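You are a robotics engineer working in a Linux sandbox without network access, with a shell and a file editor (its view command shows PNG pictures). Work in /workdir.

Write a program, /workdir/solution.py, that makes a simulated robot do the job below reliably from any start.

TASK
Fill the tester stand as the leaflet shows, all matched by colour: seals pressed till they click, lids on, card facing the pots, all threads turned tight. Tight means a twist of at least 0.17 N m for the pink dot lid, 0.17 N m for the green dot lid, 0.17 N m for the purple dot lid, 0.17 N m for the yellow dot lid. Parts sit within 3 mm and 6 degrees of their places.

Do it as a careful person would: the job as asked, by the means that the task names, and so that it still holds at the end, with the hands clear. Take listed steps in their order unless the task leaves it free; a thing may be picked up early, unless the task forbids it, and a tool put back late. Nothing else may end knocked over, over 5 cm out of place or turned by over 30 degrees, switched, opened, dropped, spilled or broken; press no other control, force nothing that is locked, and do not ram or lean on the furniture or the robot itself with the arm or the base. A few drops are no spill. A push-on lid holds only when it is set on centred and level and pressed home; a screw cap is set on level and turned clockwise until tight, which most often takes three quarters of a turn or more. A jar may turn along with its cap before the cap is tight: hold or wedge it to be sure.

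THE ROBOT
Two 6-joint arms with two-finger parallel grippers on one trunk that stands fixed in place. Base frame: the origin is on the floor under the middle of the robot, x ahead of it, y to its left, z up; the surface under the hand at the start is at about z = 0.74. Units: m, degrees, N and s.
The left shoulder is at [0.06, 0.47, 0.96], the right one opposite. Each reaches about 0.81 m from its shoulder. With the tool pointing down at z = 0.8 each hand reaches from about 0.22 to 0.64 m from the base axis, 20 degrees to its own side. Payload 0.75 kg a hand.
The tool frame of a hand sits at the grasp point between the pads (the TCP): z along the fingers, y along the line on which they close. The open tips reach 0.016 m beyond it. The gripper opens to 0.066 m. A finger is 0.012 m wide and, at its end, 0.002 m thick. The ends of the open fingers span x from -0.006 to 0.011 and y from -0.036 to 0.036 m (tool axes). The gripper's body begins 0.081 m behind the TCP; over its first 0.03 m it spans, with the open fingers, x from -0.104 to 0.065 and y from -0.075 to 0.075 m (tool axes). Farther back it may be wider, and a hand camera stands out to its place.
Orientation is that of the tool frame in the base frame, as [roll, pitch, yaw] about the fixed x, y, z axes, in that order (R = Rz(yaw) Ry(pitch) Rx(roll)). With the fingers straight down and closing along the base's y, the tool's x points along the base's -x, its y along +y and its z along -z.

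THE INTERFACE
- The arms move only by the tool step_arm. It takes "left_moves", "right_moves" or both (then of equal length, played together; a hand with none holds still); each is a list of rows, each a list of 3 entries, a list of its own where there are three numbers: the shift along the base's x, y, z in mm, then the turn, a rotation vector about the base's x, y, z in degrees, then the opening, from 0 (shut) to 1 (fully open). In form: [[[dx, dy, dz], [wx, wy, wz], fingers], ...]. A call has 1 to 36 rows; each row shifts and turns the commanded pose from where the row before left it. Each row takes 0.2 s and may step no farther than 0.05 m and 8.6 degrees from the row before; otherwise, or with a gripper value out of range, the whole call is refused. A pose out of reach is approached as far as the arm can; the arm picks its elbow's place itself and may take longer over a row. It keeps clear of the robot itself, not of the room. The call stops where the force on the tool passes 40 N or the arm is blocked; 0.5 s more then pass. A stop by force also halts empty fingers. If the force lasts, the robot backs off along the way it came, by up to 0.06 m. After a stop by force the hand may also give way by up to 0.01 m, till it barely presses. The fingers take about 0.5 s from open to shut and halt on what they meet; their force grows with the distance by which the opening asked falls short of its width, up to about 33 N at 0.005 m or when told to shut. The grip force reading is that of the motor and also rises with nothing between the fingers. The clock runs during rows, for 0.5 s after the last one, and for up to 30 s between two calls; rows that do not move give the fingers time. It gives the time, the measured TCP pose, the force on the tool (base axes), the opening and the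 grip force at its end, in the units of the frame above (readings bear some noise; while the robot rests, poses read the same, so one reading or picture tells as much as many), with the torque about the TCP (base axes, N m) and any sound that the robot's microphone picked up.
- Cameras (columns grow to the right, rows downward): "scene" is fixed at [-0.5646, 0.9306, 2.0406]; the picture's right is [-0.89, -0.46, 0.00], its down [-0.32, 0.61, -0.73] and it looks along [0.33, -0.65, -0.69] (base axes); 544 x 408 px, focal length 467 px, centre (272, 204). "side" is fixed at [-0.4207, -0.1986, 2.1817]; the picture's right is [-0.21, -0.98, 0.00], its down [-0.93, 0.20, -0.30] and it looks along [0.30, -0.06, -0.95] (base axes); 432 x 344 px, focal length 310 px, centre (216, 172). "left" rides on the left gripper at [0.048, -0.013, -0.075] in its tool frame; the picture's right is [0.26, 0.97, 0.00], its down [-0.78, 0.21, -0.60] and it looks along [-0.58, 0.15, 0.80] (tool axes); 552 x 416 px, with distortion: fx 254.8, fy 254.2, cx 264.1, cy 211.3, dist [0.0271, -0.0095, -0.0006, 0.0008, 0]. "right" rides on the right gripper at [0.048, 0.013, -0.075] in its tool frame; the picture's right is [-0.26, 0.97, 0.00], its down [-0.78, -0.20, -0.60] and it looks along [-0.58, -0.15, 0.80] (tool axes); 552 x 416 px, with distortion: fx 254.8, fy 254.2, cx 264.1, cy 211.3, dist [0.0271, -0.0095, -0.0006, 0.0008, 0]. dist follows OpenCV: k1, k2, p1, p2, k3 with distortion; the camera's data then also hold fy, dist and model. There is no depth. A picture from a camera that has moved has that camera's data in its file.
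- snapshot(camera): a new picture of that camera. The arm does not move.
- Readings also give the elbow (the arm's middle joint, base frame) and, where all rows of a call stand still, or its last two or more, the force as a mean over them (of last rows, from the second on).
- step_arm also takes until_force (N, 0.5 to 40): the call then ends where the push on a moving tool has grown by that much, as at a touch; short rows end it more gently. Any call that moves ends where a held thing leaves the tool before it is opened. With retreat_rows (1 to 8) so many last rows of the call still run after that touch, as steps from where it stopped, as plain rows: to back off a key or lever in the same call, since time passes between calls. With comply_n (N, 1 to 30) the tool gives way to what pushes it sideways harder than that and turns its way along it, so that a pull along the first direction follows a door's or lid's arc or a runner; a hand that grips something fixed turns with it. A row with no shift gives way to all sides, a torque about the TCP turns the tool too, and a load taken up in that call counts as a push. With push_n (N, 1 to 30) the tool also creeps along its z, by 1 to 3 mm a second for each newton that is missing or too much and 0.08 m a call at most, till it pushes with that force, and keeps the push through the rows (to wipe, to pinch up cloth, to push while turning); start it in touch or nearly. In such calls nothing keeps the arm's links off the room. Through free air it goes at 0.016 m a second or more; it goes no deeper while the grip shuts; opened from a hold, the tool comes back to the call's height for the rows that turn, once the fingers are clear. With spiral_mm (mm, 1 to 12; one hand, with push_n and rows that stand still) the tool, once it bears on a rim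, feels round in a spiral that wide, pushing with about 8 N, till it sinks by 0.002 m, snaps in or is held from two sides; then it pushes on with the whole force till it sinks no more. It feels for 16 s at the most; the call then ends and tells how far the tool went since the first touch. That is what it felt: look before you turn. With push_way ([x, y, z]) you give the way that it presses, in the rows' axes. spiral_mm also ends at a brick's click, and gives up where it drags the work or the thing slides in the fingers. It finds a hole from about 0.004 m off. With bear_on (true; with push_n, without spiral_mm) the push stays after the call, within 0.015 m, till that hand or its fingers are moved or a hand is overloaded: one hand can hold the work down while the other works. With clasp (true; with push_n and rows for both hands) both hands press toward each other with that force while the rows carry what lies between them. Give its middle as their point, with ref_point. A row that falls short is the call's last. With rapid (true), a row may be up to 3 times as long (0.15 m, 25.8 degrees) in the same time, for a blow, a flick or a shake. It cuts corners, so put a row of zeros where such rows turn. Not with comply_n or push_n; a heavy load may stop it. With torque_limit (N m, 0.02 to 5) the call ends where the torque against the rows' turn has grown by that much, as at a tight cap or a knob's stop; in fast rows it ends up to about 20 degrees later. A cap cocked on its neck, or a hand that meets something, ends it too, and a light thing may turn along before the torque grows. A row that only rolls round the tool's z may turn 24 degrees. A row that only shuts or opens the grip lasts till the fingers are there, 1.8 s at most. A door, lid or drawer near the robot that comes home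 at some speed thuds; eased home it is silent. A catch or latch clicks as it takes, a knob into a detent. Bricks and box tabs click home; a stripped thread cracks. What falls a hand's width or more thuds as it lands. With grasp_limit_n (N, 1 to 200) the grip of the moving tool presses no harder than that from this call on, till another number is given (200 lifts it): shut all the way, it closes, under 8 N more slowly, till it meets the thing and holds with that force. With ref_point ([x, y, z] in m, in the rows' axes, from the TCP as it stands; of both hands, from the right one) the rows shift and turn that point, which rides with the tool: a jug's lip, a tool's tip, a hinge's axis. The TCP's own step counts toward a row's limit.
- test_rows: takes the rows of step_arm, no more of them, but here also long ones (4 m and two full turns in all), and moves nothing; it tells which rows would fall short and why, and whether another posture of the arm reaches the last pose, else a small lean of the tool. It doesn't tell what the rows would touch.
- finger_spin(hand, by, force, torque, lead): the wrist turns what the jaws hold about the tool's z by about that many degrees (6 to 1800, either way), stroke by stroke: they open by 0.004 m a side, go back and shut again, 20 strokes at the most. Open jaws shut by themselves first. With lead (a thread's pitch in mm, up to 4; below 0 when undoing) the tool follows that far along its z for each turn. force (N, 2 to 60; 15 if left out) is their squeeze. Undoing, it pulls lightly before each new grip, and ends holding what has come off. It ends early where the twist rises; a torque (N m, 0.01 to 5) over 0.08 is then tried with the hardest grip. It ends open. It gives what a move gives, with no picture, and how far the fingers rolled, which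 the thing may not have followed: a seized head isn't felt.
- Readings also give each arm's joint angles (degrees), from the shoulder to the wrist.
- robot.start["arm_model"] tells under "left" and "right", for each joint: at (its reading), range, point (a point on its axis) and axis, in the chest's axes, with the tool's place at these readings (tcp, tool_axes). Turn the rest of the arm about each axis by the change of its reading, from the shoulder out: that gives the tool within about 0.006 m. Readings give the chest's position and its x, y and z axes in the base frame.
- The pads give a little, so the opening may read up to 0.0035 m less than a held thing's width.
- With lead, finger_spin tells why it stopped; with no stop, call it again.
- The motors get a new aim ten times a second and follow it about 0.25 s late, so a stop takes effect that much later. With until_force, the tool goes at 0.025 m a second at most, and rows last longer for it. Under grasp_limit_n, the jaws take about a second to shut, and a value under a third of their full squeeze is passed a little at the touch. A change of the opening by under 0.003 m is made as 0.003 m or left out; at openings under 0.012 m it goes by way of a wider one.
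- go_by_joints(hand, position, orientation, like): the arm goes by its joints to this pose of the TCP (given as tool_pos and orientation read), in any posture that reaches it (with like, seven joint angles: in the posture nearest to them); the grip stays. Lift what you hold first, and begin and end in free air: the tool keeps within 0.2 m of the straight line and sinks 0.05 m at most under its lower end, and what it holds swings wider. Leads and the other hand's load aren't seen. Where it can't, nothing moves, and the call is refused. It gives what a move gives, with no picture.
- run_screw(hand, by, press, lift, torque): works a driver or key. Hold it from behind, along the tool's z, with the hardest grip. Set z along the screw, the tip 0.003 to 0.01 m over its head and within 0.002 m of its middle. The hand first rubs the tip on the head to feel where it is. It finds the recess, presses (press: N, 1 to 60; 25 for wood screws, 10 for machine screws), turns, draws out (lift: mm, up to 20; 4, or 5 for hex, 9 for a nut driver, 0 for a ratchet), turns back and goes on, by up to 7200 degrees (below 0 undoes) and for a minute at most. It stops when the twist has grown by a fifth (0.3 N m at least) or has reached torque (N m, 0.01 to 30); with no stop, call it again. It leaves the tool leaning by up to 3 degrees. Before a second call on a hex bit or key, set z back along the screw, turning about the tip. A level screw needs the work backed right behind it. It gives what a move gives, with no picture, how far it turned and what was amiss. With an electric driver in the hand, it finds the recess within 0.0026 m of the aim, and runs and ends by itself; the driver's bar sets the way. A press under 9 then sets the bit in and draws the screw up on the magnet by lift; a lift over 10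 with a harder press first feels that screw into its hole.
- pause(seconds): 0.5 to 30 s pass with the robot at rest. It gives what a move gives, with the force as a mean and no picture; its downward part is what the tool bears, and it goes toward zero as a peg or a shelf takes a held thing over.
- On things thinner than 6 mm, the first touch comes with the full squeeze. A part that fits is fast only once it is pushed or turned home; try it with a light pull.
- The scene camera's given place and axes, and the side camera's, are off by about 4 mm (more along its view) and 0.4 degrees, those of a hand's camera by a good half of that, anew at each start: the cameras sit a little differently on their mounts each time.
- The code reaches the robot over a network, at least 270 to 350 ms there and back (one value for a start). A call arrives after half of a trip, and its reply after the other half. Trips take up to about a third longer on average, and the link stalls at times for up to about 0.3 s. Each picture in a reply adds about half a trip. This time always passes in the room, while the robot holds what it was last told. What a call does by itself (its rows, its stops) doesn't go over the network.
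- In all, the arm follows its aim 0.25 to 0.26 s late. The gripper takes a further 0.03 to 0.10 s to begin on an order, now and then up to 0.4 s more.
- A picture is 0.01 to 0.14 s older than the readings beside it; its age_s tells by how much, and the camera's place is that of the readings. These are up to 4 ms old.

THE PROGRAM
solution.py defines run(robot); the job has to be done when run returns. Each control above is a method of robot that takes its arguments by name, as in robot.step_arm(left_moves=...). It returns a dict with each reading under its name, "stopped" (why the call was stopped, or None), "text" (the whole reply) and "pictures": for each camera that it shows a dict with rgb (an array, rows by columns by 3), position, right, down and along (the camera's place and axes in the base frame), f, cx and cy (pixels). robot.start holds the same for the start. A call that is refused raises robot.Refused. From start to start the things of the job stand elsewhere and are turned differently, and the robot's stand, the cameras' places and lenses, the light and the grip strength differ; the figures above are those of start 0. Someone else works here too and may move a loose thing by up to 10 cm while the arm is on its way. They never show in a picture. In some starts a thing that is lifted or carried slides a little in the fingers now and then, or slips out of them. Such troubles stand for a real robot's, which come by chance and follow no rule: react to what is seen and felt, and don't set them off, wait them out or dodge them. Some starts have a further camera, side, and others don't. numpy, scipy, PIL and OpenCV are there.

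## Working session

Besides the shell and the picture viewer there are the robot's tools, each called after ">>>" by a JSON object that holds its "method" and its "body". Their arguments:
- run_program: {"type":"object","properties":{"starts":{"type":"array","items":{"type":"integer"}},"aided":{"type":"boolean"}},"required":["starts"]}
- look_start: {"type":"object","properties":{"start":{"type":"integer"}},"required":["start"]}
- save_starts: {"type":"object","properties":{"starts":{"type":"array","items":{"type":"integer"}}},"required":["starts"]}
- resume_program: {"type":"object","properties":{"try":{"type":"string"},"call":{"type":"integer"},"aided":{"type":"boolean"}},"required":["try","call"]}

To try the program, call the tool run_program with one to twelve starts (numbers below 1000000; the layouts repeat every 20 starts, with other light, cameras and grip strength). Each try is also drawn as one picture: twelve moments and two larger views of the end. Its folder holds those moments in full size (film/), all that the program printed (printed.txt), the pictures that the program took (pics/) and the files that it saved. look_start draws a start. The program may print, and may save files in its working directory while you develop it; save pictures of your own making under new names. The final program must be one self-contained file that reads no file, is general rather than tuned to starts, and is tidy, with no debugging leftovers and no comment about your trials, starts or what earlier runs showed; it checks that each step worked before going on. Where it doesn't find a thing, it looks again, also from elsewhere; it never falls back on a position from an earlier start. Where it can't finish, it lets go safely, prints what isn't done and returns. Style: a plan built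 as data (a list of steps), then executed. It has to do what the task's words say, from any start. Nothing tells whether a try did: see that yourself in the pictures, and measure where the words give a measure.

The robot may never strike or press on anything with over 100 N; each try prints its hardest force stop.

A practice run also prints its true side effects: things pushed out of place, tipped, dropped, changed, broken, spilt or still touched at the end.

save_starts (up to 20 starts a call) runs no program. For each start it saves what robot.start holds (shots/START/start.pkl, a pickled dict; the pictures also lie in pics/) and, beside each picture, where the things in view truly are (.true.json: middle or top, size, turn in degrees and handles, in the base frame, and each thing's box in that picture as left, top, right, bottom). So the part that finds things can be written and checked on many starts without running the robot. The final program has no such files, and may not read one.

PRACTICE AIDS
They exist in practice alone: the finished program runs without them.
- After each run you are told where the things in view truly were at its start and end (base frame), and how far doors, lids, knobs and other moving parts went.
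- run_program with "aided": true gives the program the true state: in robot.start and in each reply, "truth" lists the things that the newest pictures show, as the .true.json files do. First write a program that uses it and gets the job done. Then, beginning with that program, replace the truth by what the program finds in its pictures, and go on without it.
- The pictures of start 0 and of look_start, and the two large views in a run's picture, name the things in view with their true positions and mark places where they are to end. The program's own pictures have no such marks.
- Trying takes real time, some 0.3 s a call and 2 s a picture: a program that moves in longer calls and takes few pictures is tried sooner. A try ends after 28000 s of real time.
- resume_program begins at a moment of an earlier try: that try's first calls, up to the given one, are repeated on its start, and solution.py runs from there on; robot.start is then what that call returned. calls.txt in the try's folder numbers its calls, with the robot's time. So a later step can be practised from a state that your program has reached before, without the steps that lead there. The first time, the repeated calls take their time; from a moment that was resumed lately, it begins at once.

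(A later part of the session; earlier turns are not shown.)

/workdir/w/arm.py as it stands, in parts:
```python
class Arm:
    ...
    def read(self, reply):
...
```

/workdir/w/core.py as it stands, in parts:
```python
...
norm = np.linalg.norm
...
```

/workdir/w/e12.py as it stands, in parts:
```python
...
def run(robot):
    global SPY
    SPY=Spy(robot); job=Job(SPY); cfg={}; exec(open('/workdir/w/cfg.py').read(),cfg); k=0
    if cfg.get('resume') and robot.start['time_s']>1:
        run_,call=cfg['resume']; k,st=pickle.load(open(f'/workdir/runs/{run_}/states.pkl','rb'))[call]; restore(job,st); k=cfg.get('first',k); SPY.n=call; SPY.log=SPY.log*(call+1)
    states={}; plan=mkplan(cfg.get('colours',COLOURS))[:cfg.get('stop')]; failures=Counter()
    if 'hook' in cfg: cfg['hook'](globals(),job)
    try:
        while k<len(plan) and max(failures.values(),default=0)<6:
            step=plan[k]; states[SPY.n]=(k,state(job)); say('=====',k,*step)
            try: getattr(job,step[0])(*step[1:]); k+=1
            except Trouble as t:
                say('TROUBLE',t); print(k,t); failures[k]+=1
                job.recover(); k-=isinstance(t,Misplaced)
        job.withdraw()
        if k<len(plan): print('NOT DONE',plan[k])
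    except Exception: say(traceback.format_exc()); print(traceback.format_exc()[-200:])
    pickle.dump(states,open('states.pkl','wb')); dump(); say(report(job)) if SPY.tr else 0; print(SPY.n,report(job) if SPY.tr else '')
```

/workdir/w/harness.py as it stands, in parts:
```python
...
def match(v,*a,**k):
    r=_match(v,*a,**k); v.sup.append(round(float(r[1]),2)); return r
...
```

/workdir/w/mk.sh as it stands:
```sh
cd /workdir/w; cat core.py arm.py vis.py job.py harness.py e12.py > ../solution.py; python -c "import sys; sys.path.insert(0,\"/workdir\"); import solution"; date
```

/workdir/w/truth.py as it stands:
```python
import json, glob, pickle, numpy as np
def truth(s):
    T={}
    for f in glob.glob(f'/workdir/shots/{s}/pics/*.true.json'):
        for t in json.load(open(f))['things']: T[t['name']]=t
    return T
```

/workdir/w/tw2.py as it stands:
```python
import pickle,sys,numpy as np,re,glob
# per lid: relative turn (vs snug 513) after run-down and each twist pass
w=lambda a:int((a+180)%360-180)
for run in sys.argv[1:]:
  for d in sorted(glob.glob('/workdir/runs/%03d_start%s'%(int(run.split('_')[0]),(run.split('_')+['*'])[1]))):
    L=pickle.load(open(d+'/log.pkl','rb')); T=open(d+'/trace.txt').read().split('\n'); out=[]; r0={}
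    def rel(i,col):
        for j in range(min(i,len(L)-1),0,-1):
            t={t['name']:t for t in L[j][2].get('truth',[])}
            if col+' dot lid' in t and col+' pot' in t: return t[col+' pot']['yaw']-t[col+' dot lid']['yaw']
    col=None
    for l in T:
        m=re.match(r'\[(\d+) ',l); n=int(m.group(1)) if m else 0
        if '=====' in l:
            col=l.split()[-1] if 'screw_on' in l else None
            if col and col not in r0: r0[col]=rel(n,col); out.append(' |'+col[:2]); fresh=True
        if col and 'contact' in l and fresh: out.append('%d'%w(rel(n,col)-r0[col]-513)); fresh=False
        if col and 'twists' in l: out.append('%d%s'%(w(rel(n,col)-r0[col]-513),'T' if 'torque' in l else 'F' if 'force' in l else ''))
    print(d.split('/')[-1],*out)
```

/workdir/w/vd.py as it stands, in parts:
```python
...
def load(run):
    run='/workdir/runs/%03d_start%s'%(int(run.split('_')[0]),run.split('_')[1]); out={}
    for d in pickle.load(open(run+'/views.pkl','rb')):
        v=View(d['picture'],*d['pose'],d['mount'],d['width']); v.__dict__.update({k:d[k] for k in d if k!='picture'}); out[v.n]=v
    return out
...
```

View /workdir/runs/029_start110/film.png

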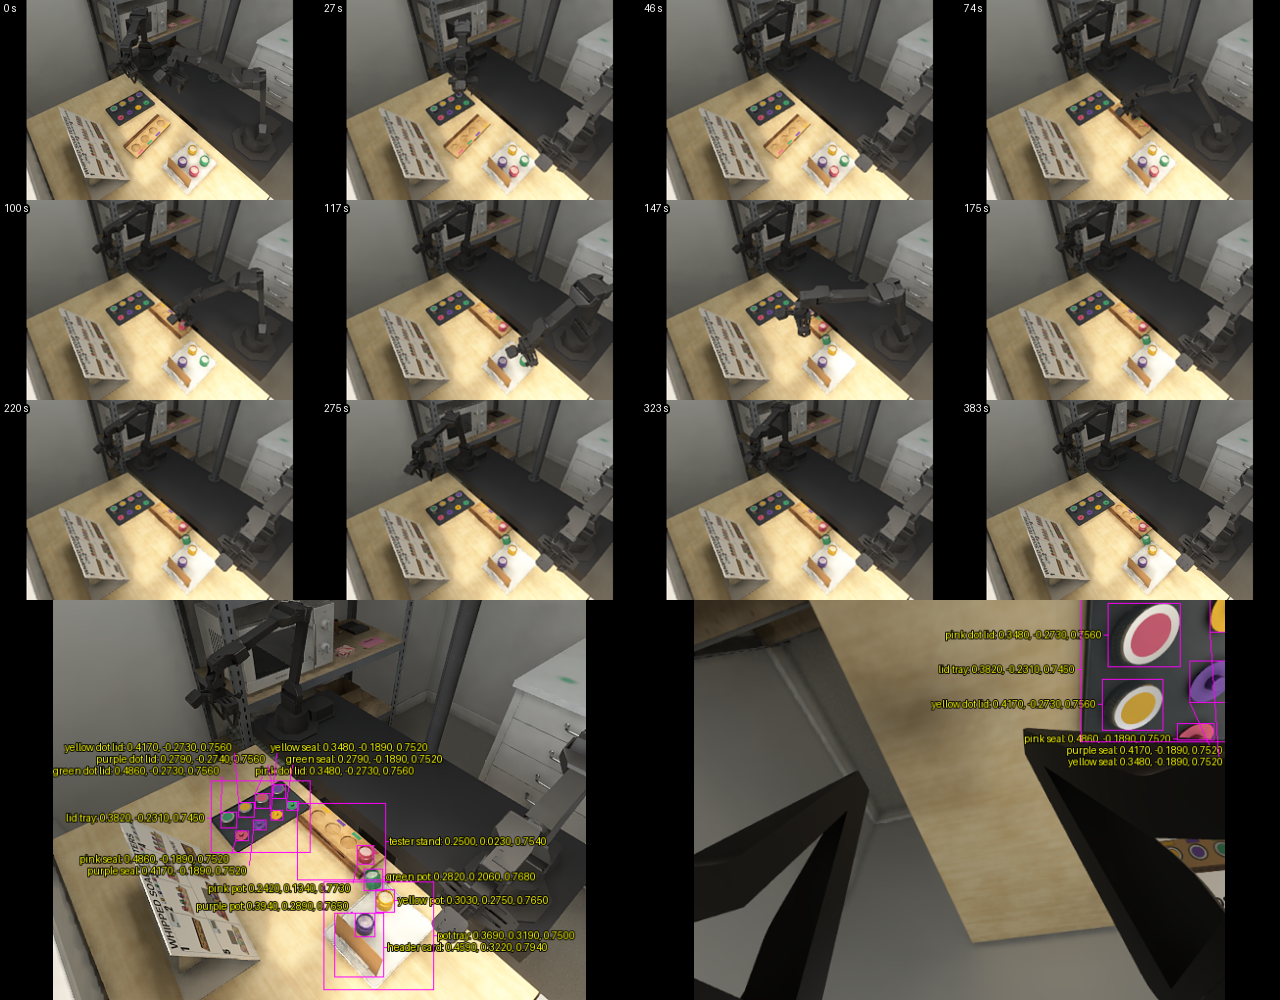

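```bash
cd /workdir/runs; ls 029_start110/pics | grep png | tr '\n' ' ' | cut -c1-900; echo; sed -n 82,104p 029_start110/calls.txt | tr '\n' ';'; echo; ls 029_start111/pics | grep png | tr '\n' ' ' | cut -c1-1100; cat /workdir/w/vd.py
```

```text
000_left.png 000_right.png 000_scene.png 000_side.png 005_left.png 007_left.png 009_left.png 012_left.png 014_left.png 016_left.png 019_left.png 021_left.png 025_right.png 027_right.png 029_right.png 032_right.png 034_right.png 036_right.png 039_right.png 043_left.png 047_left.png 063_left.png 067_left.png 074_left.png 079_left.png 083_left.png 090_left.png 095_left.png 102_left.png 112_left.png 116_left.png 118_left.png 120_left.png 122_left.png 125_left.png 127_left.png 129_left.png 131_left.png 135_right.png 137_right.png 141_left.png 144_right.png 146_right.png 149_right.png 155_left.png 159_left.png 161_left.png 163_left.png 166_left.png 168_left.png 170_left.png 172_left.png 174_left.png 178_right.png 180_right.png 183_left.png 187_right.png 189_right.png 191_right.png 198_left.png 201_left.png 203_left.png 205_left.png 208_left.png 210_left.png 212_left.png 214_left.png 216_left.p

82 120.7 s step_arm;83 122.1 s step_arm;84 122.4 s snapshot;85 124.0 s step_arm;86 126.6 s step_arm;87 127.5 s step_arm;88 129.3 s step_arm;89 130.3 s step_arm;90 131.3 s go_by_joints;91 133.5 s step_arm;92 133.8 s snapshot;93 135.6 s step_arm;94 138.6 s step_arm;95 138.9 s snapshot;96 140.5 s step_arm;97 140.8 s snapshot;98 142.7 s step_arm;99 143.0 s snapshot;100 145.2 s step_arm;101 145.5 s snapshot;102 147.5 s step_arm;103 147.8 s snapshot;104 149.4 s step_arm;
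000_left.png 000_right.png 000_scene.png 000_side.png 005_left.png 007_left.png 009_left.png 012_left.png 015_left.png 017_left.png 019_left.png 022_left.png 026_right.png 028_right.png 030_right.png 033_right.png 036_right.png 038_right.png 040_right.png 043_right.png 045_right.png 049_right.png 065_right.png 070_left.png 074_left.png 081_left.png 086_left.png 089_left.png 092_left.png 100_left.png 105_left.png 112_left.png 117_left.png 120_left.png 122_left.png 129_left.png 134_left.png 141_left.png 145_left.png 149_left.png 155_left.png 160_right.png 164_right.png 166_right.png 173_right.png 177_right.png 185_right.png 188_right.png 191_right.png 194_left.png 197_right.png 200_right.png 203_left.png 206_right.png 208_right.png 212_left.png 214_left.png 216_left.png 218_left.png 220_left.png 223_left.png 229_right.png 233_right.png 235_right.png 238_left.png 241_right.png 243_right.png 247_left.png 250_right.png 252_right.png 255_left.png 257_left.png 260_left.png 262_left.png 264_left.png 266_left.png 273_right.png 276_right.png 278_right.png 281_left.png 284_right.png 287_right.p
# offline helpers
import sys,pickle,time
exec(open('/workdir/w/core.py').read()); exec(open('/workdir/w/vis.py').read())
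from truth import truth
np.set_printoptions(precision=4, suppress=True, linewidth=200)
def rpy(v): return Rotation.from_euler('xyz',v,degrees=True).as_matrix()
def camR(p): return Rotation.from_matrix(np.c_[p['right'],p['down'],p['along']]).as_matrix()
def views(run):
    L=pickle.load(open(f'/workdir/runs/{run}/log.pkl','rb')); out=[]; last={}; T={}
    for i,(tag,c,r) in enumerate(L):
        last.update({k:v for k,v in r.items() if k!='pictures'})
        for t in r.get('truth',[]): T[t['name']]=t
        for h,p in r.get('pictures',{}).items():
            if h in('left','right') and h+'_tool_pos' in last: out.append((h,p,dict(last),dict(T),i))
    return out
H={'pot':.042,'seal':.016,'lid':.024,'card':.1,'stand':.028}
def things(T):
    out={}
    for n,t in T.items():
        w=n.split(); k=w[-1]
        if k not in H: continue
        th=Thing(k,w[0] if w[0] in COLOURS else None); th.p=np.array(t['centre'],float)-[0,0,H[k]/2]; th.R=rz(t['yaw'])
        if k=='card': th.R=th.R@turn([-t['tilt'],0,0]); th.p=np.array(t['centre'],float)-th.R[:,2]*.05
        out[th.name]=th
    return out
def calibrate(pic,h,w):
    t,R=nominal_mount(h); v=View(pic,np.zeros(3),np.eye(3),(t,R),None); pairs=finger_edges(w)
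    n=v.normals(pairs); st=np.full((len(pairs),3),-.6); g=np.arange(-7,7.1,1)*1e-3
    s=v.slide(pairs[:,0],n,st,np.array([[x,y,z] for x in g for y in g for z in g[::2]]))
    m,sup=v.fit(lambda sh,sp:(pairs[:,0]+s+sh,n,st),np.zeros(3),np.eye(6)[:,:3]*.003)
    return -(s+m[:3]),sup
def overlay(v,body,others,S=2,mask=True):
    im=cv2.resize(np.ascontiguousarray(v.picture['rgb'][:,:,::-1]),None,fx=S,fy=S,interpolation=cv2.INTER_CUBIC)
    if mask:
        for c in cv2.findContours(np.uint8(v.clear>0),cv2.RETR_LIST,cv2.CHAIN_APPROX_SIMPLE)[0]: cv2.polylines(im,[(c*S).astype(np.int32)],True,(255,255,0),1)
    P,n,st=v.edges(body,others)
    if len(P):
        f,s=v.search(P,n,st,2); px=v.pixels(P); ok=(s>.2)&(norm(f-px,axis=1)<1.3)
        for q,o in zip(px,ok): cv2.circle(im,tuple(((q+.5)*S*16-8).round().astype(int).tolist()),14,(255,0,0) if o else (0,0,255),-1,cv2.LINE_AA,4)
    return im
def sheet(ims,cols,out='/workdir/w/a.png'):
    ims=list(ims)
    while len(ims)%cols: ims.append(np.zeros_like(ims[0]))
    cv2.imwrite(out,np.vstack([np.hstack(ims[i:i+cols]) for i in range(0,len(ims),cols)]))
import glob
def load(run):
    run='/workdir/runs/%03d_start%s'%(int(run.split('_')[0]),run.split('_')[1]); out={}
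    for d in pickle.load(open(run+'/views.pkl','rb')):
        v=View(d['picture'],*d['pose'],d['mount'],d['width']); v.__dict__.update({k:d[k] for k in d if k!='picture'}); out[v.n]=v
    return out
def mk(name,pose):
    w=name.split(); t=Thing(w[-1],w[0] if len(w)>1 else None); t.p,t.R=pose; return t
def show(v,S=1,mask=False):
    if not v.fits: im=cv2.resize(np.ascontiguousarray(v.picture['rgb'][:,:,::-1]),None,fx=S,fy=S)
    else:
        name,st,en,body,eye=v.fits[-1]; v.eye,v.axes=eye; names={n for f in v.fits for n in f[3]}; T={n:mk(n,p) for n,p in en.items()}
        im=overlay(v,[T[n] for n in names if n in T] or list(T.values())[:1],[t for n,t in T.items() if n not in names],S,mask)
    cv2.putText(im,f'{v.n}{v.hand[0]}',(4,16),0,.6,(0,255,255),2); return im
```

```bash
cd /workdir/w; cat > pv.py <<'E'
import sys,cv2,numpy as np,glob
# pv.py cols scale run_start:n,n  (pictures from pics/)
cols,S=int(sys.argv[1]),float(sys.argv[2]); ims=[]
for a in sys.argv[3:]:
    run,ns=a.split(':'); d='/workdir/runs/%03d_start%s/pics/'%(int(run.split('_')[0]),run.split('_')[1])
    for n in ns.split(','):
        f=[f for f in glob.glob(d+'%03d_*.png'%int(n)) if 'left' in f or 'right' in f][0]
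        im=cv2.resize(cv2.imread(f),None,fx=S,fy=S,interpolation=cv2.INTER_CUBIC); cv2.putText(im,run+':'+f.split('/')[-1],(4,16),0,.5,(0,255,255),2); ims.append(im)
while len(ims)%cols: ims.append(ims[0]*0)
cv2.imwrite('a.png',np.vstack([np.hstack(ims[i:i+cols]) for i in range(0,len(ims),cols)]))
E
python pv.py 3 1 29_110:102,112,116 29_111:177,185,188 29_107:30,33,36 2>&1 | tail -1; ls ../runs/029_start107/pics | grep png | head -30 | tr '\n' ' '
```

```text
IndexError: list index out of range
000_left.png 000_right.png 000_scene.png 000_side.png 005_left.png 007_left.png 009_left.png 012_left.png 015_left.png 017_left.png 019_left.png 022_left.png 026_right.png 028_right.png 031_right.png 033_right.png 036_right.png 038_right.png 040_right.png 043_right.png 045_right.png 048_right.png 050_right.png 053_right.png 055_right.png 058_right.png 060_right.png 062_right.png 065_right.png 067_right.png 
```

```bash
cd /workdir/w; python pv.py 3 1 29_110:102,112,116 29_111:177,185,188 29_107:33,36,38
```

```text
(no output)
```

View /workdir/w/a.png

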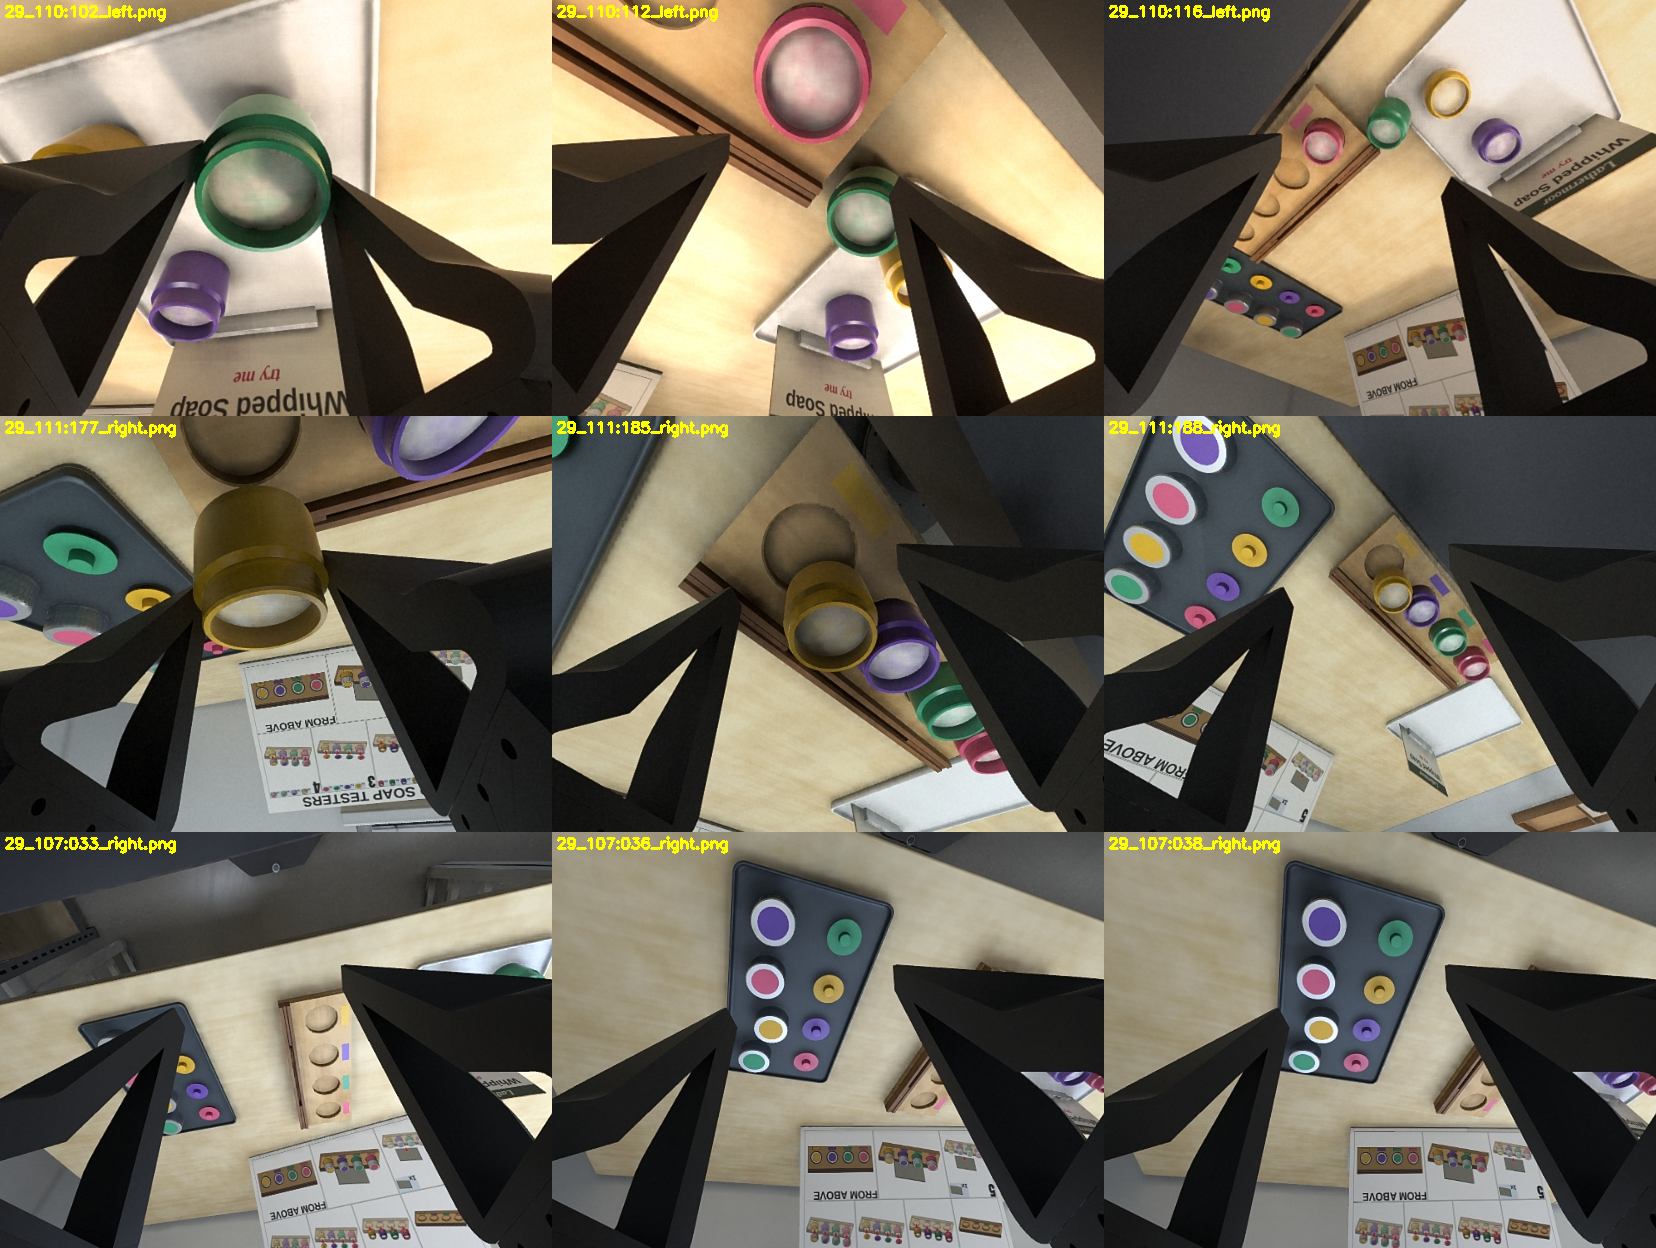

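```bash
cd /workdir/w; sed -i "s/max(failures.values(),default=0)<6:/max(failures.values(),default=0)<cfg.get('attempts',6):/" e12.py; cat > cfg.py <<'E'
colours=('pink','purple'); stop=-2; attempts=2
E
sh mk.sh
```

```text
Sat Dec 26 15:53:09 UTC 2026
```

>>> {"method": "run_program", "body": {"starts": [102,106,109], "aided": true}}

```text
start 102: the program ran to its end; ended at 522 s after 335 calls; force stops 2, the hardest at 46 N; side effects: none; picture: runs/030_start102/film.png
truly, at the start (base frame, m): tester stand middle [0.453, -0.019, 0.754], turned -17.0 degrees; pink pot middle [0.44, 0.351, 0.765], turned -87.0 degrees; green pot middle [0.356, 0.346, 0.765], turned -87.0 degrees; purple pot middle [0.445, 0.267, 0.765], turned -87.0 degrees; yellow pot middle [0.361, 0.262, 0.765], turned -87.0 degrees; header card middle [0.515, 0.313, 0.794], turned -87.0 degrees; pink seal middle [0.535, -0.188, 0.752], turned 90.0 degrees; pink dot lid middle [0.397, -0.272, 0.756], turned 90.0 degrees; green seal middle [0.328, -0.188, 0.752], turned 90.0 degrees; green dot lid middle [0.535, -0.272, 0.756], turned 90.0 degrees; purple seal middle [0.466, -0.188, 0.752], turned 90.0 degrees; purple dot lid middle [0.328, -0.272, 0.756], turned 90.0 degrees; yellow seal middle [0.397, -0.188, 0.752], turned 90.0 degrees; yellow dot lid middle [0.466, -0.272, 0.756], turned 90.0 degrees; lid tray middle [0.432, -0.23, 0.745], turned -90.0 degrees; pot tray middle [0.426, 0.308, 0.75], turned -87.0 degrees
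truly, at the end (base frame, m): tester stand middle [0.296, 0.033, 0.754], turned -90.0 degrees; pink pot middle [0.289, 0.144, 0.773], turned 172.0 degrees; green pot middle [0.356, 0.346, 0.765], turned -87.0 degrees; purple pot middle [0.288, -0.005, 0.773], turned 113.0 degrees; yellow pot middle [0.361, 0.262, 0.765], turned -87.0 degrees; header card middle [0.515, 0.313, 0.794], turned -87.0 degrees; pink seal middle [0.289, 0.144, 0.796], turned 7.0 degrees; pink dot lid middle [0.289, 0.144, 0.796], turned -139.0 degrees; green seal middle [0.329, -0.188, 0.752], turned 90.0 degrees; green dot lid middle [0.536, -0.272, 0.756], turned 90.0 degrees; purple seal middle [0.288, -0.005, 0.796], turned -123.0 degrees; purple dot lid middle [0.288, -0.005, 0.796], turned 55.0 degrees; yellow seal middle [0.398, -0.188, 0.752], turned 90.0 degrees; yellow dot lid middle [0.467, -0.272, 0.756], turned 90.0 degrees; pot tray middle [0.426, 0.308, 0.75], turned -87.0 degrees; lid tray middle [0.432, -0.23, 0.745], turned -90.0 degrees
truly, parts that move: microwave door turns from 0 (shut) to 100 (open) degrees: 0 at the start, 0 to 0 on the way, 0 at the end
335 pip[0,0,0] t0 pup[1,-1,0] t0 pis[0,0,36] t0 pus[1,-1,36] t0 pil[0,0,32] t0 pul[1,-1,32] t0 cac[-280,172,-8] t3

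start 106: the program ran to its end; ended at 1057 s after 604 calls; force stops 0; side effects: none; picture: runs/030_start106/film.png
truly, at the start (base frame, m): tester stand middle [0.446, 0.054, 0.754], turned -180.0 degrees; pink pot middle [0.438, 0.367, 0.765], turned -90.0 degrees; green pot middle [0.354, 0.367, 0.765], turned -90.0 degrees; purple pot middle [0.438, 0.283, 0.765], turned -90.0 degrees; yellow pot middle [0.354, 0.283, 0.765], turned -90.0 degrees; header card middle [0.511, 0.325, 0.794], turned -90.0 degrees; pink seal middle [0.525, -0.161, 0.752], turned 107.0 degrees; pink dot lid middle [0.418, -0.282, 0.756], turned 107.0 degrees; green seal middle [0.327, -0.222, 0.752], turned 107.0 degrees; green dot lid middle [0.55, -0.241, 0.756], turned 107.0 degrees; purple seal middle [0.459, -0.181, 0.752], turned 107.0 degrees; purple dot lid middle [0.352, -0.302, 0.756], turned 107.0 degrees; yellow seal middle [0.393, -0.202, 0.752], turned 107.0 degrees; yellow dot lid middle [0.484, -0.261, 0.756], turned 107.0 degrees; lid tray middle [0.438, -0.232, 0.745], turned -73.0 degrees; pot tray middle [0.422, 0.325, 0.75], turned -90.0 degrees
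truly, at the end (base frame, m): tester stand middle [0.299, 0.001, 0.754], turned -90.0 degrees; pink pot middle [0.29, 0.112, 0.773], turned 63.0 degrees; green pot middle [0.354, 0.367, 0.765], turned -90.0 degrees; purple pot middle [0.291, -0.035, 0.773], turned -57.0 degrees; yellow pot middle [0.354, 0.283, 0.765], turned -90.0 degrees; header card middle [0.511, 0.325, 0.794], turned -90.0 degrees; pink dot lid middle [0.29, 0.112, 0.796], turned 87.0 degrees; green seal middle [0.33, -0.23, 0.752], turned 108.0 degrees; green dot lid middle [0.553, -0.245, 0.756], turned 108.0 degrees; purple seal middle [0.291, -0.035, 0.796], turned 77.0 degrees; purple dot lid middle [0.356, -0.309, 0.756], turned 108.0 degrees; yellow seal middle [0.395, -0.208, 0.752], turned 108.0 degrees; yellow dot lid middle [0.487, -0.266, 0.756], turned 108.0 degrees; pot tray middle [0.422, 0.325, 0.75], turned -90.0 degrees; lid tray middle [0.441, -0.237, 0.745], turned -72.0 degrees; microwave door middle [0.006, -0.686, 1.04], turned to 0.0 degrees (shut 0.0, open 100.0)
truly, parts that move: microwave door turns from 0 (shut) to 100 (open) degrees: 0 at the start, 0 to 0 on the way, 0 at the end
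9 the pink lid is not tight
9 the pink lid is not tight
NOT DONE ('set_on', 'lid', 'pink')
604 pip[0,-2,0] t0 pup[-1,-1,0] t0 pis[0,-2,36] t0 pus[-1,-1,36] t0 pil[0,-2,32] t0 cac[-324,165,-8] t3

start 109: the program ran to its end; ended at 581 s after 376 calls; force stops 0; side effects: none; picture: runs/030_start109/film.png
truly, at the start (base frame, m): tester stand middle [0.54, -0.005, 0.754], turned -89.0 degrees; pink pot middle [0.501, 0.324, 0.765], turned 75.0 degrees; green pot middle [0.404, 0.317, 0.765], turned -90.0 degrees; purple pot middle [0.499, 0.243, 0.765], turned -40.0 degrees; yellow pot middle [0.404, 0.233, 0.765], turned -90.0 degrees; header card middle [0.561, 0.275, 0.794], turned -90.0 degrees; pink seal middle [0.583, -0.241, 0.752], turned 90.0 degrees; pink dot lid middle [0.445, -0.325, 0.756], turned 90.0 degrees; green seal middle [0.376, -0.242, 0.752], turned 90.0 degrees; green dot lid middle [0.583, -0.325, 0.756], turned 90.0 degrees; purple seal middle [0.514, -0.241, 0.752], turned 90.0 degrees; purple dot lid middle [0.376, -0.326, 0.756], turned 90.0 degrees; yellow seal middle [0.443, -0.221, 0.752], turned -149.0 degrees; yellow dot lid middle [0.514, -0.325, 0.756], turned 90.0 degrees; lid tray middle [0.479, -0.283, 0.745], turned -90.0 degrees; pot tray middle [0.472, 0.275, 0.75], turned -90.0 degrees
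truly, at the end (base frame, m): tester stand middle [0.343, 0.003, 0.754], turned -89.0 degrees; pink pot middle [0.331, 0.113, 0.773], turned 97.0 degrees; green pot middle [0.404, 0.317, 0.765], turned -90.0 degrees; purple pot middle [0.336, -0.036, 0.773], turned 144.0 degrees; yellow pot middle [0.404, 0.233, 0.765], turned -90.0 degrees; header card middle [0.561, 0.275, 0.794], turned -90.0 degrees; pink seal middle [0.331, 0.113, 0.796], turned 138.0 degrees; pink dot lid middle [0.331, 0.113, 0.796], turned -18.0 degrees; green seal middle [0.376, -0.242, 0.752], turned 90.0 degrees; green dot lid middle [0.583, -0.325, 0.756], turned 90.0 degrees; purple seal middle [0.336, -0.036, 0.796], turned -132.0 degrees; purple dot lid middle [0.336, -0.036, 0.796], turned 60.0 degrees; yellow seal middle [0.443, -0.221, 0.752], turned -149.0 degrees; yellow dot lid middle [0.514, -0.325, 0.756], turned 90.0 degrees; lid tray middle [0.479, -0.283, 0.745], turned -90.0 degrees; pot tray middle [0.472, 0.275, 0.75], turned -90.0 degrees
truly, parts that move: microwave door turns from 0 (shut) to 100 (open) degrees: 0 at the start, 0 to 0 on the way, 0 at the end
3 the purple pot is not where it was
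376 pip[1,-3,0] t0 pup[2,0,0] t0 pis[1,-3,36] t0 pus[2,0,36] t0 pil[1,-3,32] t0 pul[2,0,32] t0 cac[-268,176,-8] t3
```

```bash
cd /workdir/runs; ls -ld --time-style=+%H:%M:%S 028* 029* 030* | awk '{print $6,$7}' | tr '\n' ';'; echo; cd ../w; python tw2.py 30; grep -E "twists|contact|TROUBLE" ../runs/030_start106/trace.txt | cut -c1-100 | sed -n 3,22p | tr '\n' ';'; python - <<'E'
import pickle,numpy as np
for s in (102,106,109):
    L=pickle.load(open(f'/workdir/runs/030_start{s}/log.pkl','rb'))
    for h in('left','right'):
        print(s,h,[(round(r[h+'_gripper_width']*1e3,1),round(r[h+'_finger_force'])) for i,(n,k,r) in enumerate(L) if h+'_finger_force' in r and r[h+'_finger_force']>12 and not (L[i-1][2].get(h+'_finger_force',99)>12)][:16])
E
```

```text
13:49:46 028_start16;13:50:01 028_start18;13:50:54 028_start19;14:31:53 029_start100;14:34:44 029_start101;14:17:38 029_start102;14:28:59 029_start103;14:41:05 029_start104;14:41:38 029_start105;15:39:39 029_start106;14:08:44 029_start107;14:32:45 029_start108;15:52:03 029_start109;14:07:05 029_start110;14:11:13 029_start111;16:07:48 030_start102;16:21:35 030_start106;16:09:30 030_start109;
030_start102  |pi 5 23F 24T  |pu 9 27F 27T
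030_start106  |pi 4 21 21 21 21 21 21 21 21 21 21 21 21 21 22 21 21 22 21
030_start109  |pi 4 18 17 18T  |pu 6 21 21T
[243 365s]   contact -0.1;[251 379s]   twists 5 ;[257 388s]   contact -0.7;[261 403s]   twists 1 ;[267 412s]   contact -0.6;[271 427s]   twists 1 ;[304 485s]   contact -0.7;[312 498s]   twists 5 ;[318 508s]   contact -0.8;[322 522s]   twists 1 ;[328 532s]   contact -0.2;[332 547s]   twists 1 ;[365 605s]   contact -0.2;[373 618s]   twists 5 ;[379 628s]   contact -0.4;[383 642s]   twists 1 ;[389 652s]   contact -0.2;[393 666s]   twists 1 ;[393 666s] TROUBLE the pink lid is not tight;[450 753s]   contact -0.5;102 left [(47.5, 33), (47.3, 33), (48.4, 33), (48.8, 33)]
102 right [(22.9, 33), (13.0, 33), (13.0, 33), (48.8, 33), (48.6, 33), (49.3, 33), (49.5, 33)]
106 left [(22.8, 33), (47.8, 33), (47.5, 33), (49.2, 33), (48.7, 33), (48.5, 33), (48.5, 32), (49.0, 32), (48.5, 34), (49.0, 33), (49.4, 33), (49.4, 33), (48.7, 33), (48.5, 34), (49.4, 33), (49.0, 33)]
106 right [(12.7, 33), (12.7, 33), (48.5, 33)]
109 left [(22.8, 34), (22.8, 33), (47.6, 33), (46.8, 33), (49.2, 33), (49.2, 33)]
109 right [(12.8, 33), (12.8, 33), (48.4, 33), (49.2, 33), (49.2, 32), (49.2, 33)]
```

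```bash
cd /workdir/w; cat > tq2.py <<'E'
import pickle,sys,numpy as np,re,glob
from scipy.spatial.transform import Rotation
w=lambda a:int((a+180)%360-180)
for run in sys.argv[1:]:
  for d in sorted(glob.glob('/workdir/runs/%03d_start%s'%(int(run.split('_')[0]),(run.split('_')+['*'])[1]))):
    L=pickle.load(open(d+'/log.pkl','rb')); T=open(d+'/trace.txt').read().split('\n'); r0={}; cnt={}
    def rel(i,col):
        for j in range(min(i,len(L)-1),0,-1):
            t={t['name']:t for t in L[j][2].get('truth',[])}
            if col+' dot lid' in t and col+' pot' in t: return t[col+' pot']['yaw']-t[col+' dot lid']['yaw']
    col=None
    for l in T:
        m=re.match(r'\[(\d+) ',l); n=int(m.group(1)) if m else 0
        if '=====' in l:
            col=l.split()[-1] if 'screw_on' in l else None
            if col and col not in r0: r0[col]=rel(n,col)
        if col and 'contact' in l: c=n
        if col and 'twists' in l:
            cnt[col]=cnt.get(col,0)+1
            if cnt[col]>3: continue
            h=max(('left','right'),key=lambda h:np.linalg.norm(L[c+1][2][h+'_wrist_force']))
            def tz(i):
                r=L[i][2]; return np.array(r[h+'_torque'])@Rotation.from_euler('xyz',r[h+'_orientation'],degrees=True).as_matrix()[:,2]
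            idx=[i for i in range(c,n) if L[i][0]=='step_arm'][:-1]
            print(d[-8:],col[:2],h[0],'rel',w(rel(n,col)-r0[col]-513),'T' if 'torque' in l else 'F' if 'force' in l else '-',' '.join('%d'%round(-100*tz(i)) for i in idx),'| F',' '.join('%d'%np.linalg.norm(L[i][2][h+'_wrist_force']) for i in idx[1:-1]))
E
python tq2.py 28 30
```

```text
_start16 pi l rel 21 F 3 0 34 36 0 -3 | F 27 31 39 3
_start16 pi l rel 20 T 0 -12 3 -2 | F 29 3
_start16 gr l rel 19 F -5 0 26 28 -9 -9 | F 31 28 39 4
_start16 gr l rel 19 T -8 -9 -7 2 | F 29 3
_start16 pu r rel 23 F 2 -10 42 26 -5 -2 | F 22 30 37 4
_start16 pu r rel 23 T 4 2 -8 -4 | F 29 3
_start16 ye r rel 25 F -10 -3 32 42 43 -5 5 | F 30 28 32 37 4
_start16 ye r rel 25 T 4 -15 -1 -7 | F 29 4
_start18 pi l rel 27 - -5 -9 23 32 41 39 39 | F 28 29 29 38 34
_start18 pi l rel 27 T -12 -4 -13 -9 | F 31 3
_start18 gr r rel 26 - -2 5 39 41 33 42 41 | F 31 30 35 31 38
_start18 gr r rel 27 T -6 4 -8 4 | F 31 2
_start18 pu r rel 28 - 2 2 32 35 34 25 27 | F 31 26 32 36 35
_start18 pu r rel 27 - -7 3 27 | F 28
_start18 pu r rel 27 T -8 -7 -6 4 | F 31 3
_start18 ye r rel 27 - 7 2 25 25 31 30 32 | F 33 27 32 33 35
_start18 ye r rel 27 T -6 -8 -5 -4 | F 32 2
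_start19 pi l rel 22 - -2 -10 27 31 36 32 32 | F 29 30 36 33 36
_start19 pi l rel 22 T -6 -4 -8 -9 | F 30 3
_start19 gr l rel 27 - -3 -5 28 23 28 35 34 | F 29 30 34 36 36
_start19 gr l rel 27 T 7 -7 -7 4 | F 28 5
_start19 pu r rel 21 - -16 -4 34 37 39 45 32 | F 29 29 36 34 35
_start19 pu r rel 21 - 1 1 30 | F 34
_start19 pu r rel 21 T -5 -6 -11 -1 | F 32 2
_start19 ye r rel 26 - -1 -3 30 40 38 33 33 | F 30 26 33 36 35
_start19 ye r rel 27 T -14 -5 -10 -7 | F 27 2
start102 pi l rel 23 F 1 -11 27 36 -5 -1 | F 27 29 36 3
start102 pi l rel 24 T -3 -9 -4 2 | F 28 2
start102 pu r rel 27 F -2 -3 39 29 30 45 -10 -4 | F 31 30 37 35 38 3
start102 pu r rel 27 T 7 9 -9 -9 | F 27 3
start106 pi l rel 21 - 14 9 27 22 20 23 29 | F 28 28 30 35 35
start106 pi l rel 21 - -4 -3 17 | F 27
start106 pi l rel 21 - 8 -2 14 | F 29
start109 pi l rel 18 - 0 -1 37 35 36 35 36 | F 31 30 34 36 35
start109 pi l rel 17 - 1 1 39 | F 27
start109 pi l rel 18 T -6 0 -7 -4 | F 29 3
start109 pu r rel 21 - 9 9 32 30 40 36 34 | F 27 32 32 35 34
start109 pu r rel 21 T 12 0 -7 4 | F 27 3
```

```bash
cd /workdir/w; cat rd.py; python rd.py 30_106 left pink 240 275 | head -40
```

```text
import pickle,sys,numpy as np,re
run=sys.argv[1]; d='/workdir/runs/%03d_start%s'%(int(run.split('_')[0]),run.split('_')[1]); h=sys.argv[2]; col=sys.argv[3]; a,b=int(sys.argv[4]),int(sys.argv[5]); L=pickle.load(open(d+'/log.pkl','rb'))
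for i in range(a,b+1):
    n,k,r=L[i]
    if h+'_tool_pos' not in r: continue
    t={t['name']:t for t in r.get('truth',[])}; l=t.get(col+' dot lid'); p=t.get(col+' pot'); s=t.get('tester stand')
    print(i,str(np.round(np.array(r[h+'_tool_pos'])*1e3,1).tolist()).replace(' ',''),'q5 %d'%r[h+'_joint angles'][6],'w%.1f'%(r[h+'_gripper_width']*1e3),'Fz %d'%r[h+'_wrist_force'][2],'T',r[h+'_torque'][2],
      'lid',l and (str(np.round(np.array(l['centre'])*1e3).astype(int).tolist()).replace(' ',''),int(l['yaw']),int(l['tilt'])),'pot',p and (str(np.round(np.array(p['centre'])*1e3).astype(int).tolist()).replace(' ',''),int(p['yaw']),int(p['tilt'])),'st',s and int(s['yaw']),r.get('heard') or '')
240 [296.4,113.2,837.3] q5 56 w38.6 Fz 2 T 0.05 lid ('[293,111,796]', -130, 0) pot ('[293,111,773]', -172, 0) st -90 
241 [296.0,112.4,826.8] q5 56 w38.6 Fz 2 T 0.0 lid ('[293,111,796]', -130, 0) pot ('[293,111,773]', -172, 0) st -90 
242 [295.3,113.3,826.8] q5 56 w38.6 Fz 0 T 0.03 lid ('[293,111,796]', -130, 0) pot ('[293,111,773]', -172, 0) st -90 
243 [295.2,113.4,825.1] q5 56 w38.6 Fz 9 T 0.13 lid ('[293,111,796]', -131, 0) pot ('[293,111,773]', -172, 0) st -90 
244 [295.3,113.5,824.7] q5 55 w38.6 Fz 28 T 0.08 lid ('[293,111,796]', -131, 0) pot ('[293,111,773]', -172, 0) st -90 
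245 [295.5,111.7,824.5] q5 37 w38.6 Fz 28 T 0.29 lid ('[293,110,796]', -150, 1) pot ('[293,110,773]', 180, 1) st -90 
246 [298.5,108.7,824.4] q5 17 w38.9 Fz 30 T 0.24 lid ('[293,110,796]', -157, 1) pot ('[293,110,773]', 174, 1) st -90 
247 [296.4,106.0,824.4] q5 0 w38.6 Fz 35 T 0.22 lid ('[293,109,796]', -176, 1) pot ('[293,109,773]', 156, 1) st -90 
248 [293.0,104.1,824.2] q5 -19 w38.4 Fz 35 T 0.25 lid ('[292,109,796]', 165, 1) pot ('[292,109,773]', 137, 1) st -90 
249 [290.3,103.9,823.7] q5 -38 w38.4 Fz 35 T 0.3 lid ('[292,109,795]', 146, 1) pot ('[292,109,773]', 122, 1) st -90 
250 [290.0,104.1,824.9] q5 -38 w38.4 Fz 1 T 0.01 lid ('[291,109,796]', 145, 1) pot ('[292,109,773]', 121, 1) st -90 
251 [289.9,104.0,849.2] q5 -38 w38.6 Fz -3 T 0.02 lid ('[292,109,796]', 145, 0) pot ('[292,109,773]', 121, 0) st -90 
252 [294.5,113.3,861.1] q5 56 w38.6 Fz -1 T -0.08 lid ('[292,109,796]', 145, 0) pot ('[292,109,773]', 121, 0) st -90 
254 [293.6,111.2,839.4] q5 57 w38.6 Fz 2 T 0.0 lid ('[292,109,796]', 145, 0) pot ('[292,109,773]', 121, 0) st -90 
255 [293.3,110.7,827.5] q5 58 w38.6 Fz 2 T -0.03 lid ('[292,109,796]', 145, 0) pot ('[292,109,773]', 121, 0) st -90 
256 [292.4,111.8,826.7] q5 57 w38.6 Fz 0 T 0.05 lid ('[292,109,796]', 145, 0) pot ('[292,109,773]', 121, 0) st -90 
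257 [293.7,111.8,824.7] q5 57 w38.6 Fz 9 T -0.04 lid ('[292,109,796]', 145, 0) pot ('[292,109,773]', 121, 0) st -90 
258 [293.8,111.8,824.3] q5 58 w38.6 Fz 27 T -0.03 lid ('[292,109,795]', 145, 0) pot ('[292,109,773]', 121, 0) st -90 
259 [288.3,102.9,824.4] q5 -38 w38.4 Fz 26 T 0.17 lid ('[291,109,796]', 68, 2) pot ('[291,109,773]', 44, 1) st -90 
260 [288.1,102.3,825.1] q5 -38 w38.6 Fz 1 T -0.05 lid ('[290,109,796]', 68, 2) pot ('[291,109,774]', 44, 2) st -90 
261 [288.0,101.9,849.8] q5 -38 w38.6 Fz -2 T 0.1 lid ('[292,110,796]', 68, 0) pot ('[292,110,773]', 44, 0) st -90 
262 [294.1,112.5,863.0] q5 58 w38.6 Fz -1 T -0.05 lid ('[292,110,796]', 68, 0) pot ('[292,110,773]', 44, 0) st -90 
264 [294.2,111.1,840.2] q5 58 w38.6 Fz 3 T 0.1 lid ('[292,110,796]', 68, 0) pot ('[292,110,773]', 44, 0) st -90 
265 [293.7,112.4,827.9] q5 58 w38.6 Fz 1 T -0.01 lid ('[292,110,796]', 68, 0) pot ('[292,110,773]', 44, 0) st -90 
266 [292.7,113.2,827.6] q5 58 w38.6 Fz 1 T 0.04 lid ('[292,110,796]', 68, 0) pot ('[292,110,773]', 44, 0) st -90 
267 [292.0,112.6,824.6] q5 57 w38.6 Fz 12 T 0.07 lid ('[292,110,796]', 68, 0) pot ('[292,110,773]', 44, 0) st -90 
268 [291.9,112.6,824.3] q5 57 w38.6 Fz 28 T -0.02 lid ('[291,110,795]', 67, 0) pot ('[292,110,773]', 43, 0) st -90 
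269 [288.6,103.9,824.5] q5 -38 w38.4 Fz 26 T 0.14 lid ('[291,109,796]', -9, 1) pot ('[291,109,773]', -33, 1) st -90 
270 [287.8,103.8,825.2] q5 -39 w38.6 Fz 0 T 0.07 lid ('[291,110,796]', -9, 1) pot ('[291,110,773]', -33, 1) st -90 
271 [288.6,102.8,849.8] q5 -39 w38.6 Fz -4 T 0.09 lid ('[292,110,796]', -9, 0) pot ('[292,110,773]', -33, 0) st -90 
272 [289.9,111.9,852.0] q5 58 w61.7 Fz -1 T -0.02 lid ('[292,110,796]', -9, 0) pot ('[292,110,773]', -33, 0) st -90 
274 [289.7,112.5,852.0] q5 154 w61.7 Fz -1 T -0.01 lid ('[292,110,796]', -9, 0) pot ('[292,110,773]', -33, 0) st -90 
275 [289.7,113.2,823.3] q5 154 w61.7 Fz 2 T -0.02 lid ('[292,110,796]', -9, 0) pot ('[292,110,773]', -33, 0) st -90 
```

```bash
cd /workdir/w; cat > lag.py <<'E'
import pickle,sys,numpy as np,re,glob
w=lambda a:int((a+180)%360-180)
for run in sys.argv[1:]:
  for d in sorted(glob.glob('/workdir/runs/%03d_start%s'%(int(run.split('_')[0]),(run.split('_')+['*'])[1]))):
    L=pickle.load(open(d+'/log.pkl','rb')); P=pickle.load(open(d+'/plays.pkl','rb')); T=open(d+'/trace.txt').read().split('\n'); r0={}; cnt={}
    def rel(i,col):
        for j in range(min(i,len(L)-1),0,-1):
            t={t['name']:t for t in L[j][2].get('truth',[])}
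            if col+' dot lid' in t and col+' pot' in t: return t[col+' pot']['yaw']-t[col+' dot lid']['yaw']
    col=None
    for l in T:
        m=re.match(r'\[(\d+) ',l); n=int(m.group(1)) if m else 0
        if '=====' in l:
            col=l.split()[-1] if 'screw_on' in l else None; first=n
            if col and col not in r0: r0[col]=rel(n,col)
        if col and 'contact' in l: c=n
        if col and 'twists' in l:
            cnt[col]=cnt.get(col,0)+1
            if cnt[col]>1: continue
            lag=lambda p:round(18*(p['want'][5]-p['q'][5]+.25*p['way'][5]+p['bias'][int(p['way'][5]>0)][5]))
            rolls=[p for p in P if first<p['n']<c and abs(p['want'][5]-p['q0'][5])>100 and p['ok']]
            tw=[p for p in P if c<p['n']<n and p['want'][5]-p['q0'][5]>5 and p['ok']]
            print(d[-3:],col[:2],P[[p['n'] for p in P].index(c)]['hand'][0],'rel',w(rel(c,col)-r0[col]-513),w(rel(n,col)-r0[col]-513),'rolls',*[lag(p) for p in rolls],'| twist',*[lag(p) for p in tw])
E
python lag.py 25 28 30 | cut -c1-100
```

```text
t11 pi l rel 1 26 rolls 15 -14 22 -4 | twist 9 14 18 30 30
t11 gr l rel -14 14 rolls 19 -14 19 -3 | twist 12 13 26
t11 pu r rel 2 19 rolls -4 23 7 29 -16 | twist 20 27 29
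t11 ye r rel 0 17 rolls -1 23 -3 25 -5 | twist 24 21 35 27
t12 pi l rel 5 26 rolls -13 15 -7 15 -6 | twist 18 20 16
t12 gr l rel 3 19 rolls -11 15 -6 13 -15 | twist 10 14 15
t12 pu r rel 2 19 rolls -17 14 -16 13 -20 | twist 14 12 13 15 22
t12 ye r rel 2 19 rolls -12 12 -17 10 -10 | twist 17 9 10 13 12
t13 pi l rel 2 18 rolls 4 -17 8 -19 | twist 9 8
t13 gr l rel 7 21 rolls 27 -14 25 -12 | twist 13 18
t13 pu r rel 6 21 rolls -6 14 -10 19 -10 | twist 14 11 21
t13 ye r rel 5 27 rolls -17 12 -4 15 -11 | twist 17 15 7 13 17
t14 pi l rel 5 18 rolls -18 20 -10 15 -15 | twist 17 8 14
t14 gr l rel 3 18 rolls -15 6 -17 14 -19 | twist 15 12 8 13
t14 pu r rel 4 18 rolls -13 14 -12 12 -10 | twist 15 15 20
t14 ye r rel 3 20 rolls -13 12 -11 10 -15 | twist 16 15 14
t15 pi l rel 3 25 rolls -13 13 -16 19 -11 | twist 8 11 14
t15 gr l rel 5 25 rolls -6 14 -16 9 -7 | twist 18 21 17
t15 pu r rel 4 21 rolls -11 18 -11 21 -10 | twist 20 17 19 21 20
t15 ye r rel 4 19 rolls -15 17 -9 17 -15 | twist 15 13 17
t16 pi l rel 3 22 rolls 10 -9 7 -15 | twist 16 23
t16 gr l rel 4 19 rolls 24 -8 20 -3 | twist 23 25
t16 pu l rel -147 -49 rolls 26 -6 26 11 | twist 23 22 26 33 28
t16 ye r rel -104 -38 rolls -16 18 -17 23 -8 | twist 23 20 25
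rt2 pi l rel 4 23 rolls 9 -8 13 -11 | twist 12 12
rt2 gr l rel 2 25 rolls 26 -9 17 -1 | twist 16 28
rt2 pu r rel 3 21 rolls -14 11 -18 7 -9 | twist 17 18 13
rt2 ye r rel 5 28 rolls -25 1 -24 3 -6 | twist 10 17 14
rt4 pi l rel 0 27 rolls 12 -14 15 -16 | twist 15 19 10
rt4 gr l rel 3 22 rolls 4 -14 13 -12 | twist 12 18
rt4 pu r rel 3 22 rolls -6 12 -18 21 -17 | twist 13 23 27
rt4 ye r rel 3 27 rolls -16 19 -11 21 -21 | twist 25 26 27
rt5 pi l rel 2 18 rolls -17 14 -12 15 -10 | twist 18 17 15 20
rt5 gr l rel 3 15 rolls -21 8 -24 12 -11 | twist 5 15 9
rt5 pu r rel 6 21 rolls -12 4 -14 6 -13 | twist 16 16 15
rt5 ye r rel 4 21 rolls -9 15 -17 8 -15 | twist 9 6 21
rt6 pi l rel 2 16 rolls -21 4 -15 9 -18 | twist 13 9 14
rt6 gr l rel 2 20 rolls 19 -16 11 -14 | twist 12 13 18
rt6 pu r rel 3 18 rolls -9 19 -9 15 -14 | twist 21 17
rt6 ye r rel 4 20 rolls 11 33 8 44 -14 | twist 22 31 25
rt8 pi l rel 2 19 rolls 30 0 24 -8 | twist 13 17 15
rt8 gr l rel 6 23 rolls 22 -4 29 -10 | twist 17 19 14
rt8 pu r rel 3 26 rolls -7 21 -8 26 -8 | twist 19 22 27
rt8 ye r rel 4 19 rolls -2 20 -3 27 -6 | twist 24 18
rt9 pi l rel 3 17 rolls -6 17 -10 26 -13 | twist 15 13 21
rt9 gr l rel 4 21 rolls 12 -4 14 -18 | twist 16 19 19
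rt9 pu r rel 2 20 rolls -17 14 -19 13 -16 | twist 18 15 13
rt9 ye r rel 3 28 rolls -20 8 -20 11 -16 | twist 12 17 9 10
t16 pi l rel 6 21 rolls 11 15 -14 15 20 -15 | twist 20 27
t16 gr l rel 9 19 rolls 11 11 -12 15 22 -10 | twist 14 11
t16 pu r rel 7 23 rolls -28 10 1 -25 18 7 -10 | twist 20 11
t16 ye r rel 8 25 rolls -3 12 12 -12 15 20 -13 | twist 20 20 19
t18 pi l rel 5 27 rolls 17 23 -16 12 24 -17 | twist 14 16 19 23 20
t18 gr r rel 10 26 rolls -13 11 11 -18 9 14 -9 | twist 11 17 18 16 20
t18 pu r rel 6 28 rolls -9 12 10 -12 7 14 -12 | twist 13 20 13 17 11
t18 ye r rel 3 27 rolls -6 15 13 -9 17 8 -7 | twist 12 16 26 14 20
t19 pi l rel 7 22 rolls 8 17 -5 8 24 -1 | twist 20 19 22 25 25
t19 gr l rel 4 27 rolls 11 6 -18 9 9 -11 | twist 9 7 10 13 11
t19 pu r rel 7 21 rolls -8 6 11 -14 6 13 -12 | twist 17 11 20 23 15
t19 ye r rel 7 26 rolls -7 19 14 -13 15 12 -13 | twist 21 18 17 21 11
102 pi l rel 5 23 rolls 13 9 -16 9 14 -9 | twist 12 9
102 pu r rel 9 27 rolls -15 17 19 -6 15 22 -7 | twist 23 17 23 30
106 pi l rel 4 21 rolls -12 10 19 -12 15 23 -11 | twist 17 14 19 18 16
109 pi l rel 4 18 rolls -15 1 15 -14 13 24 -15 | twist 19 18 15 21 25
109 pu r rel 6 21 rolls -15 14 5 -17 8 15 -11 | twist 14 13 16 18 19
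```

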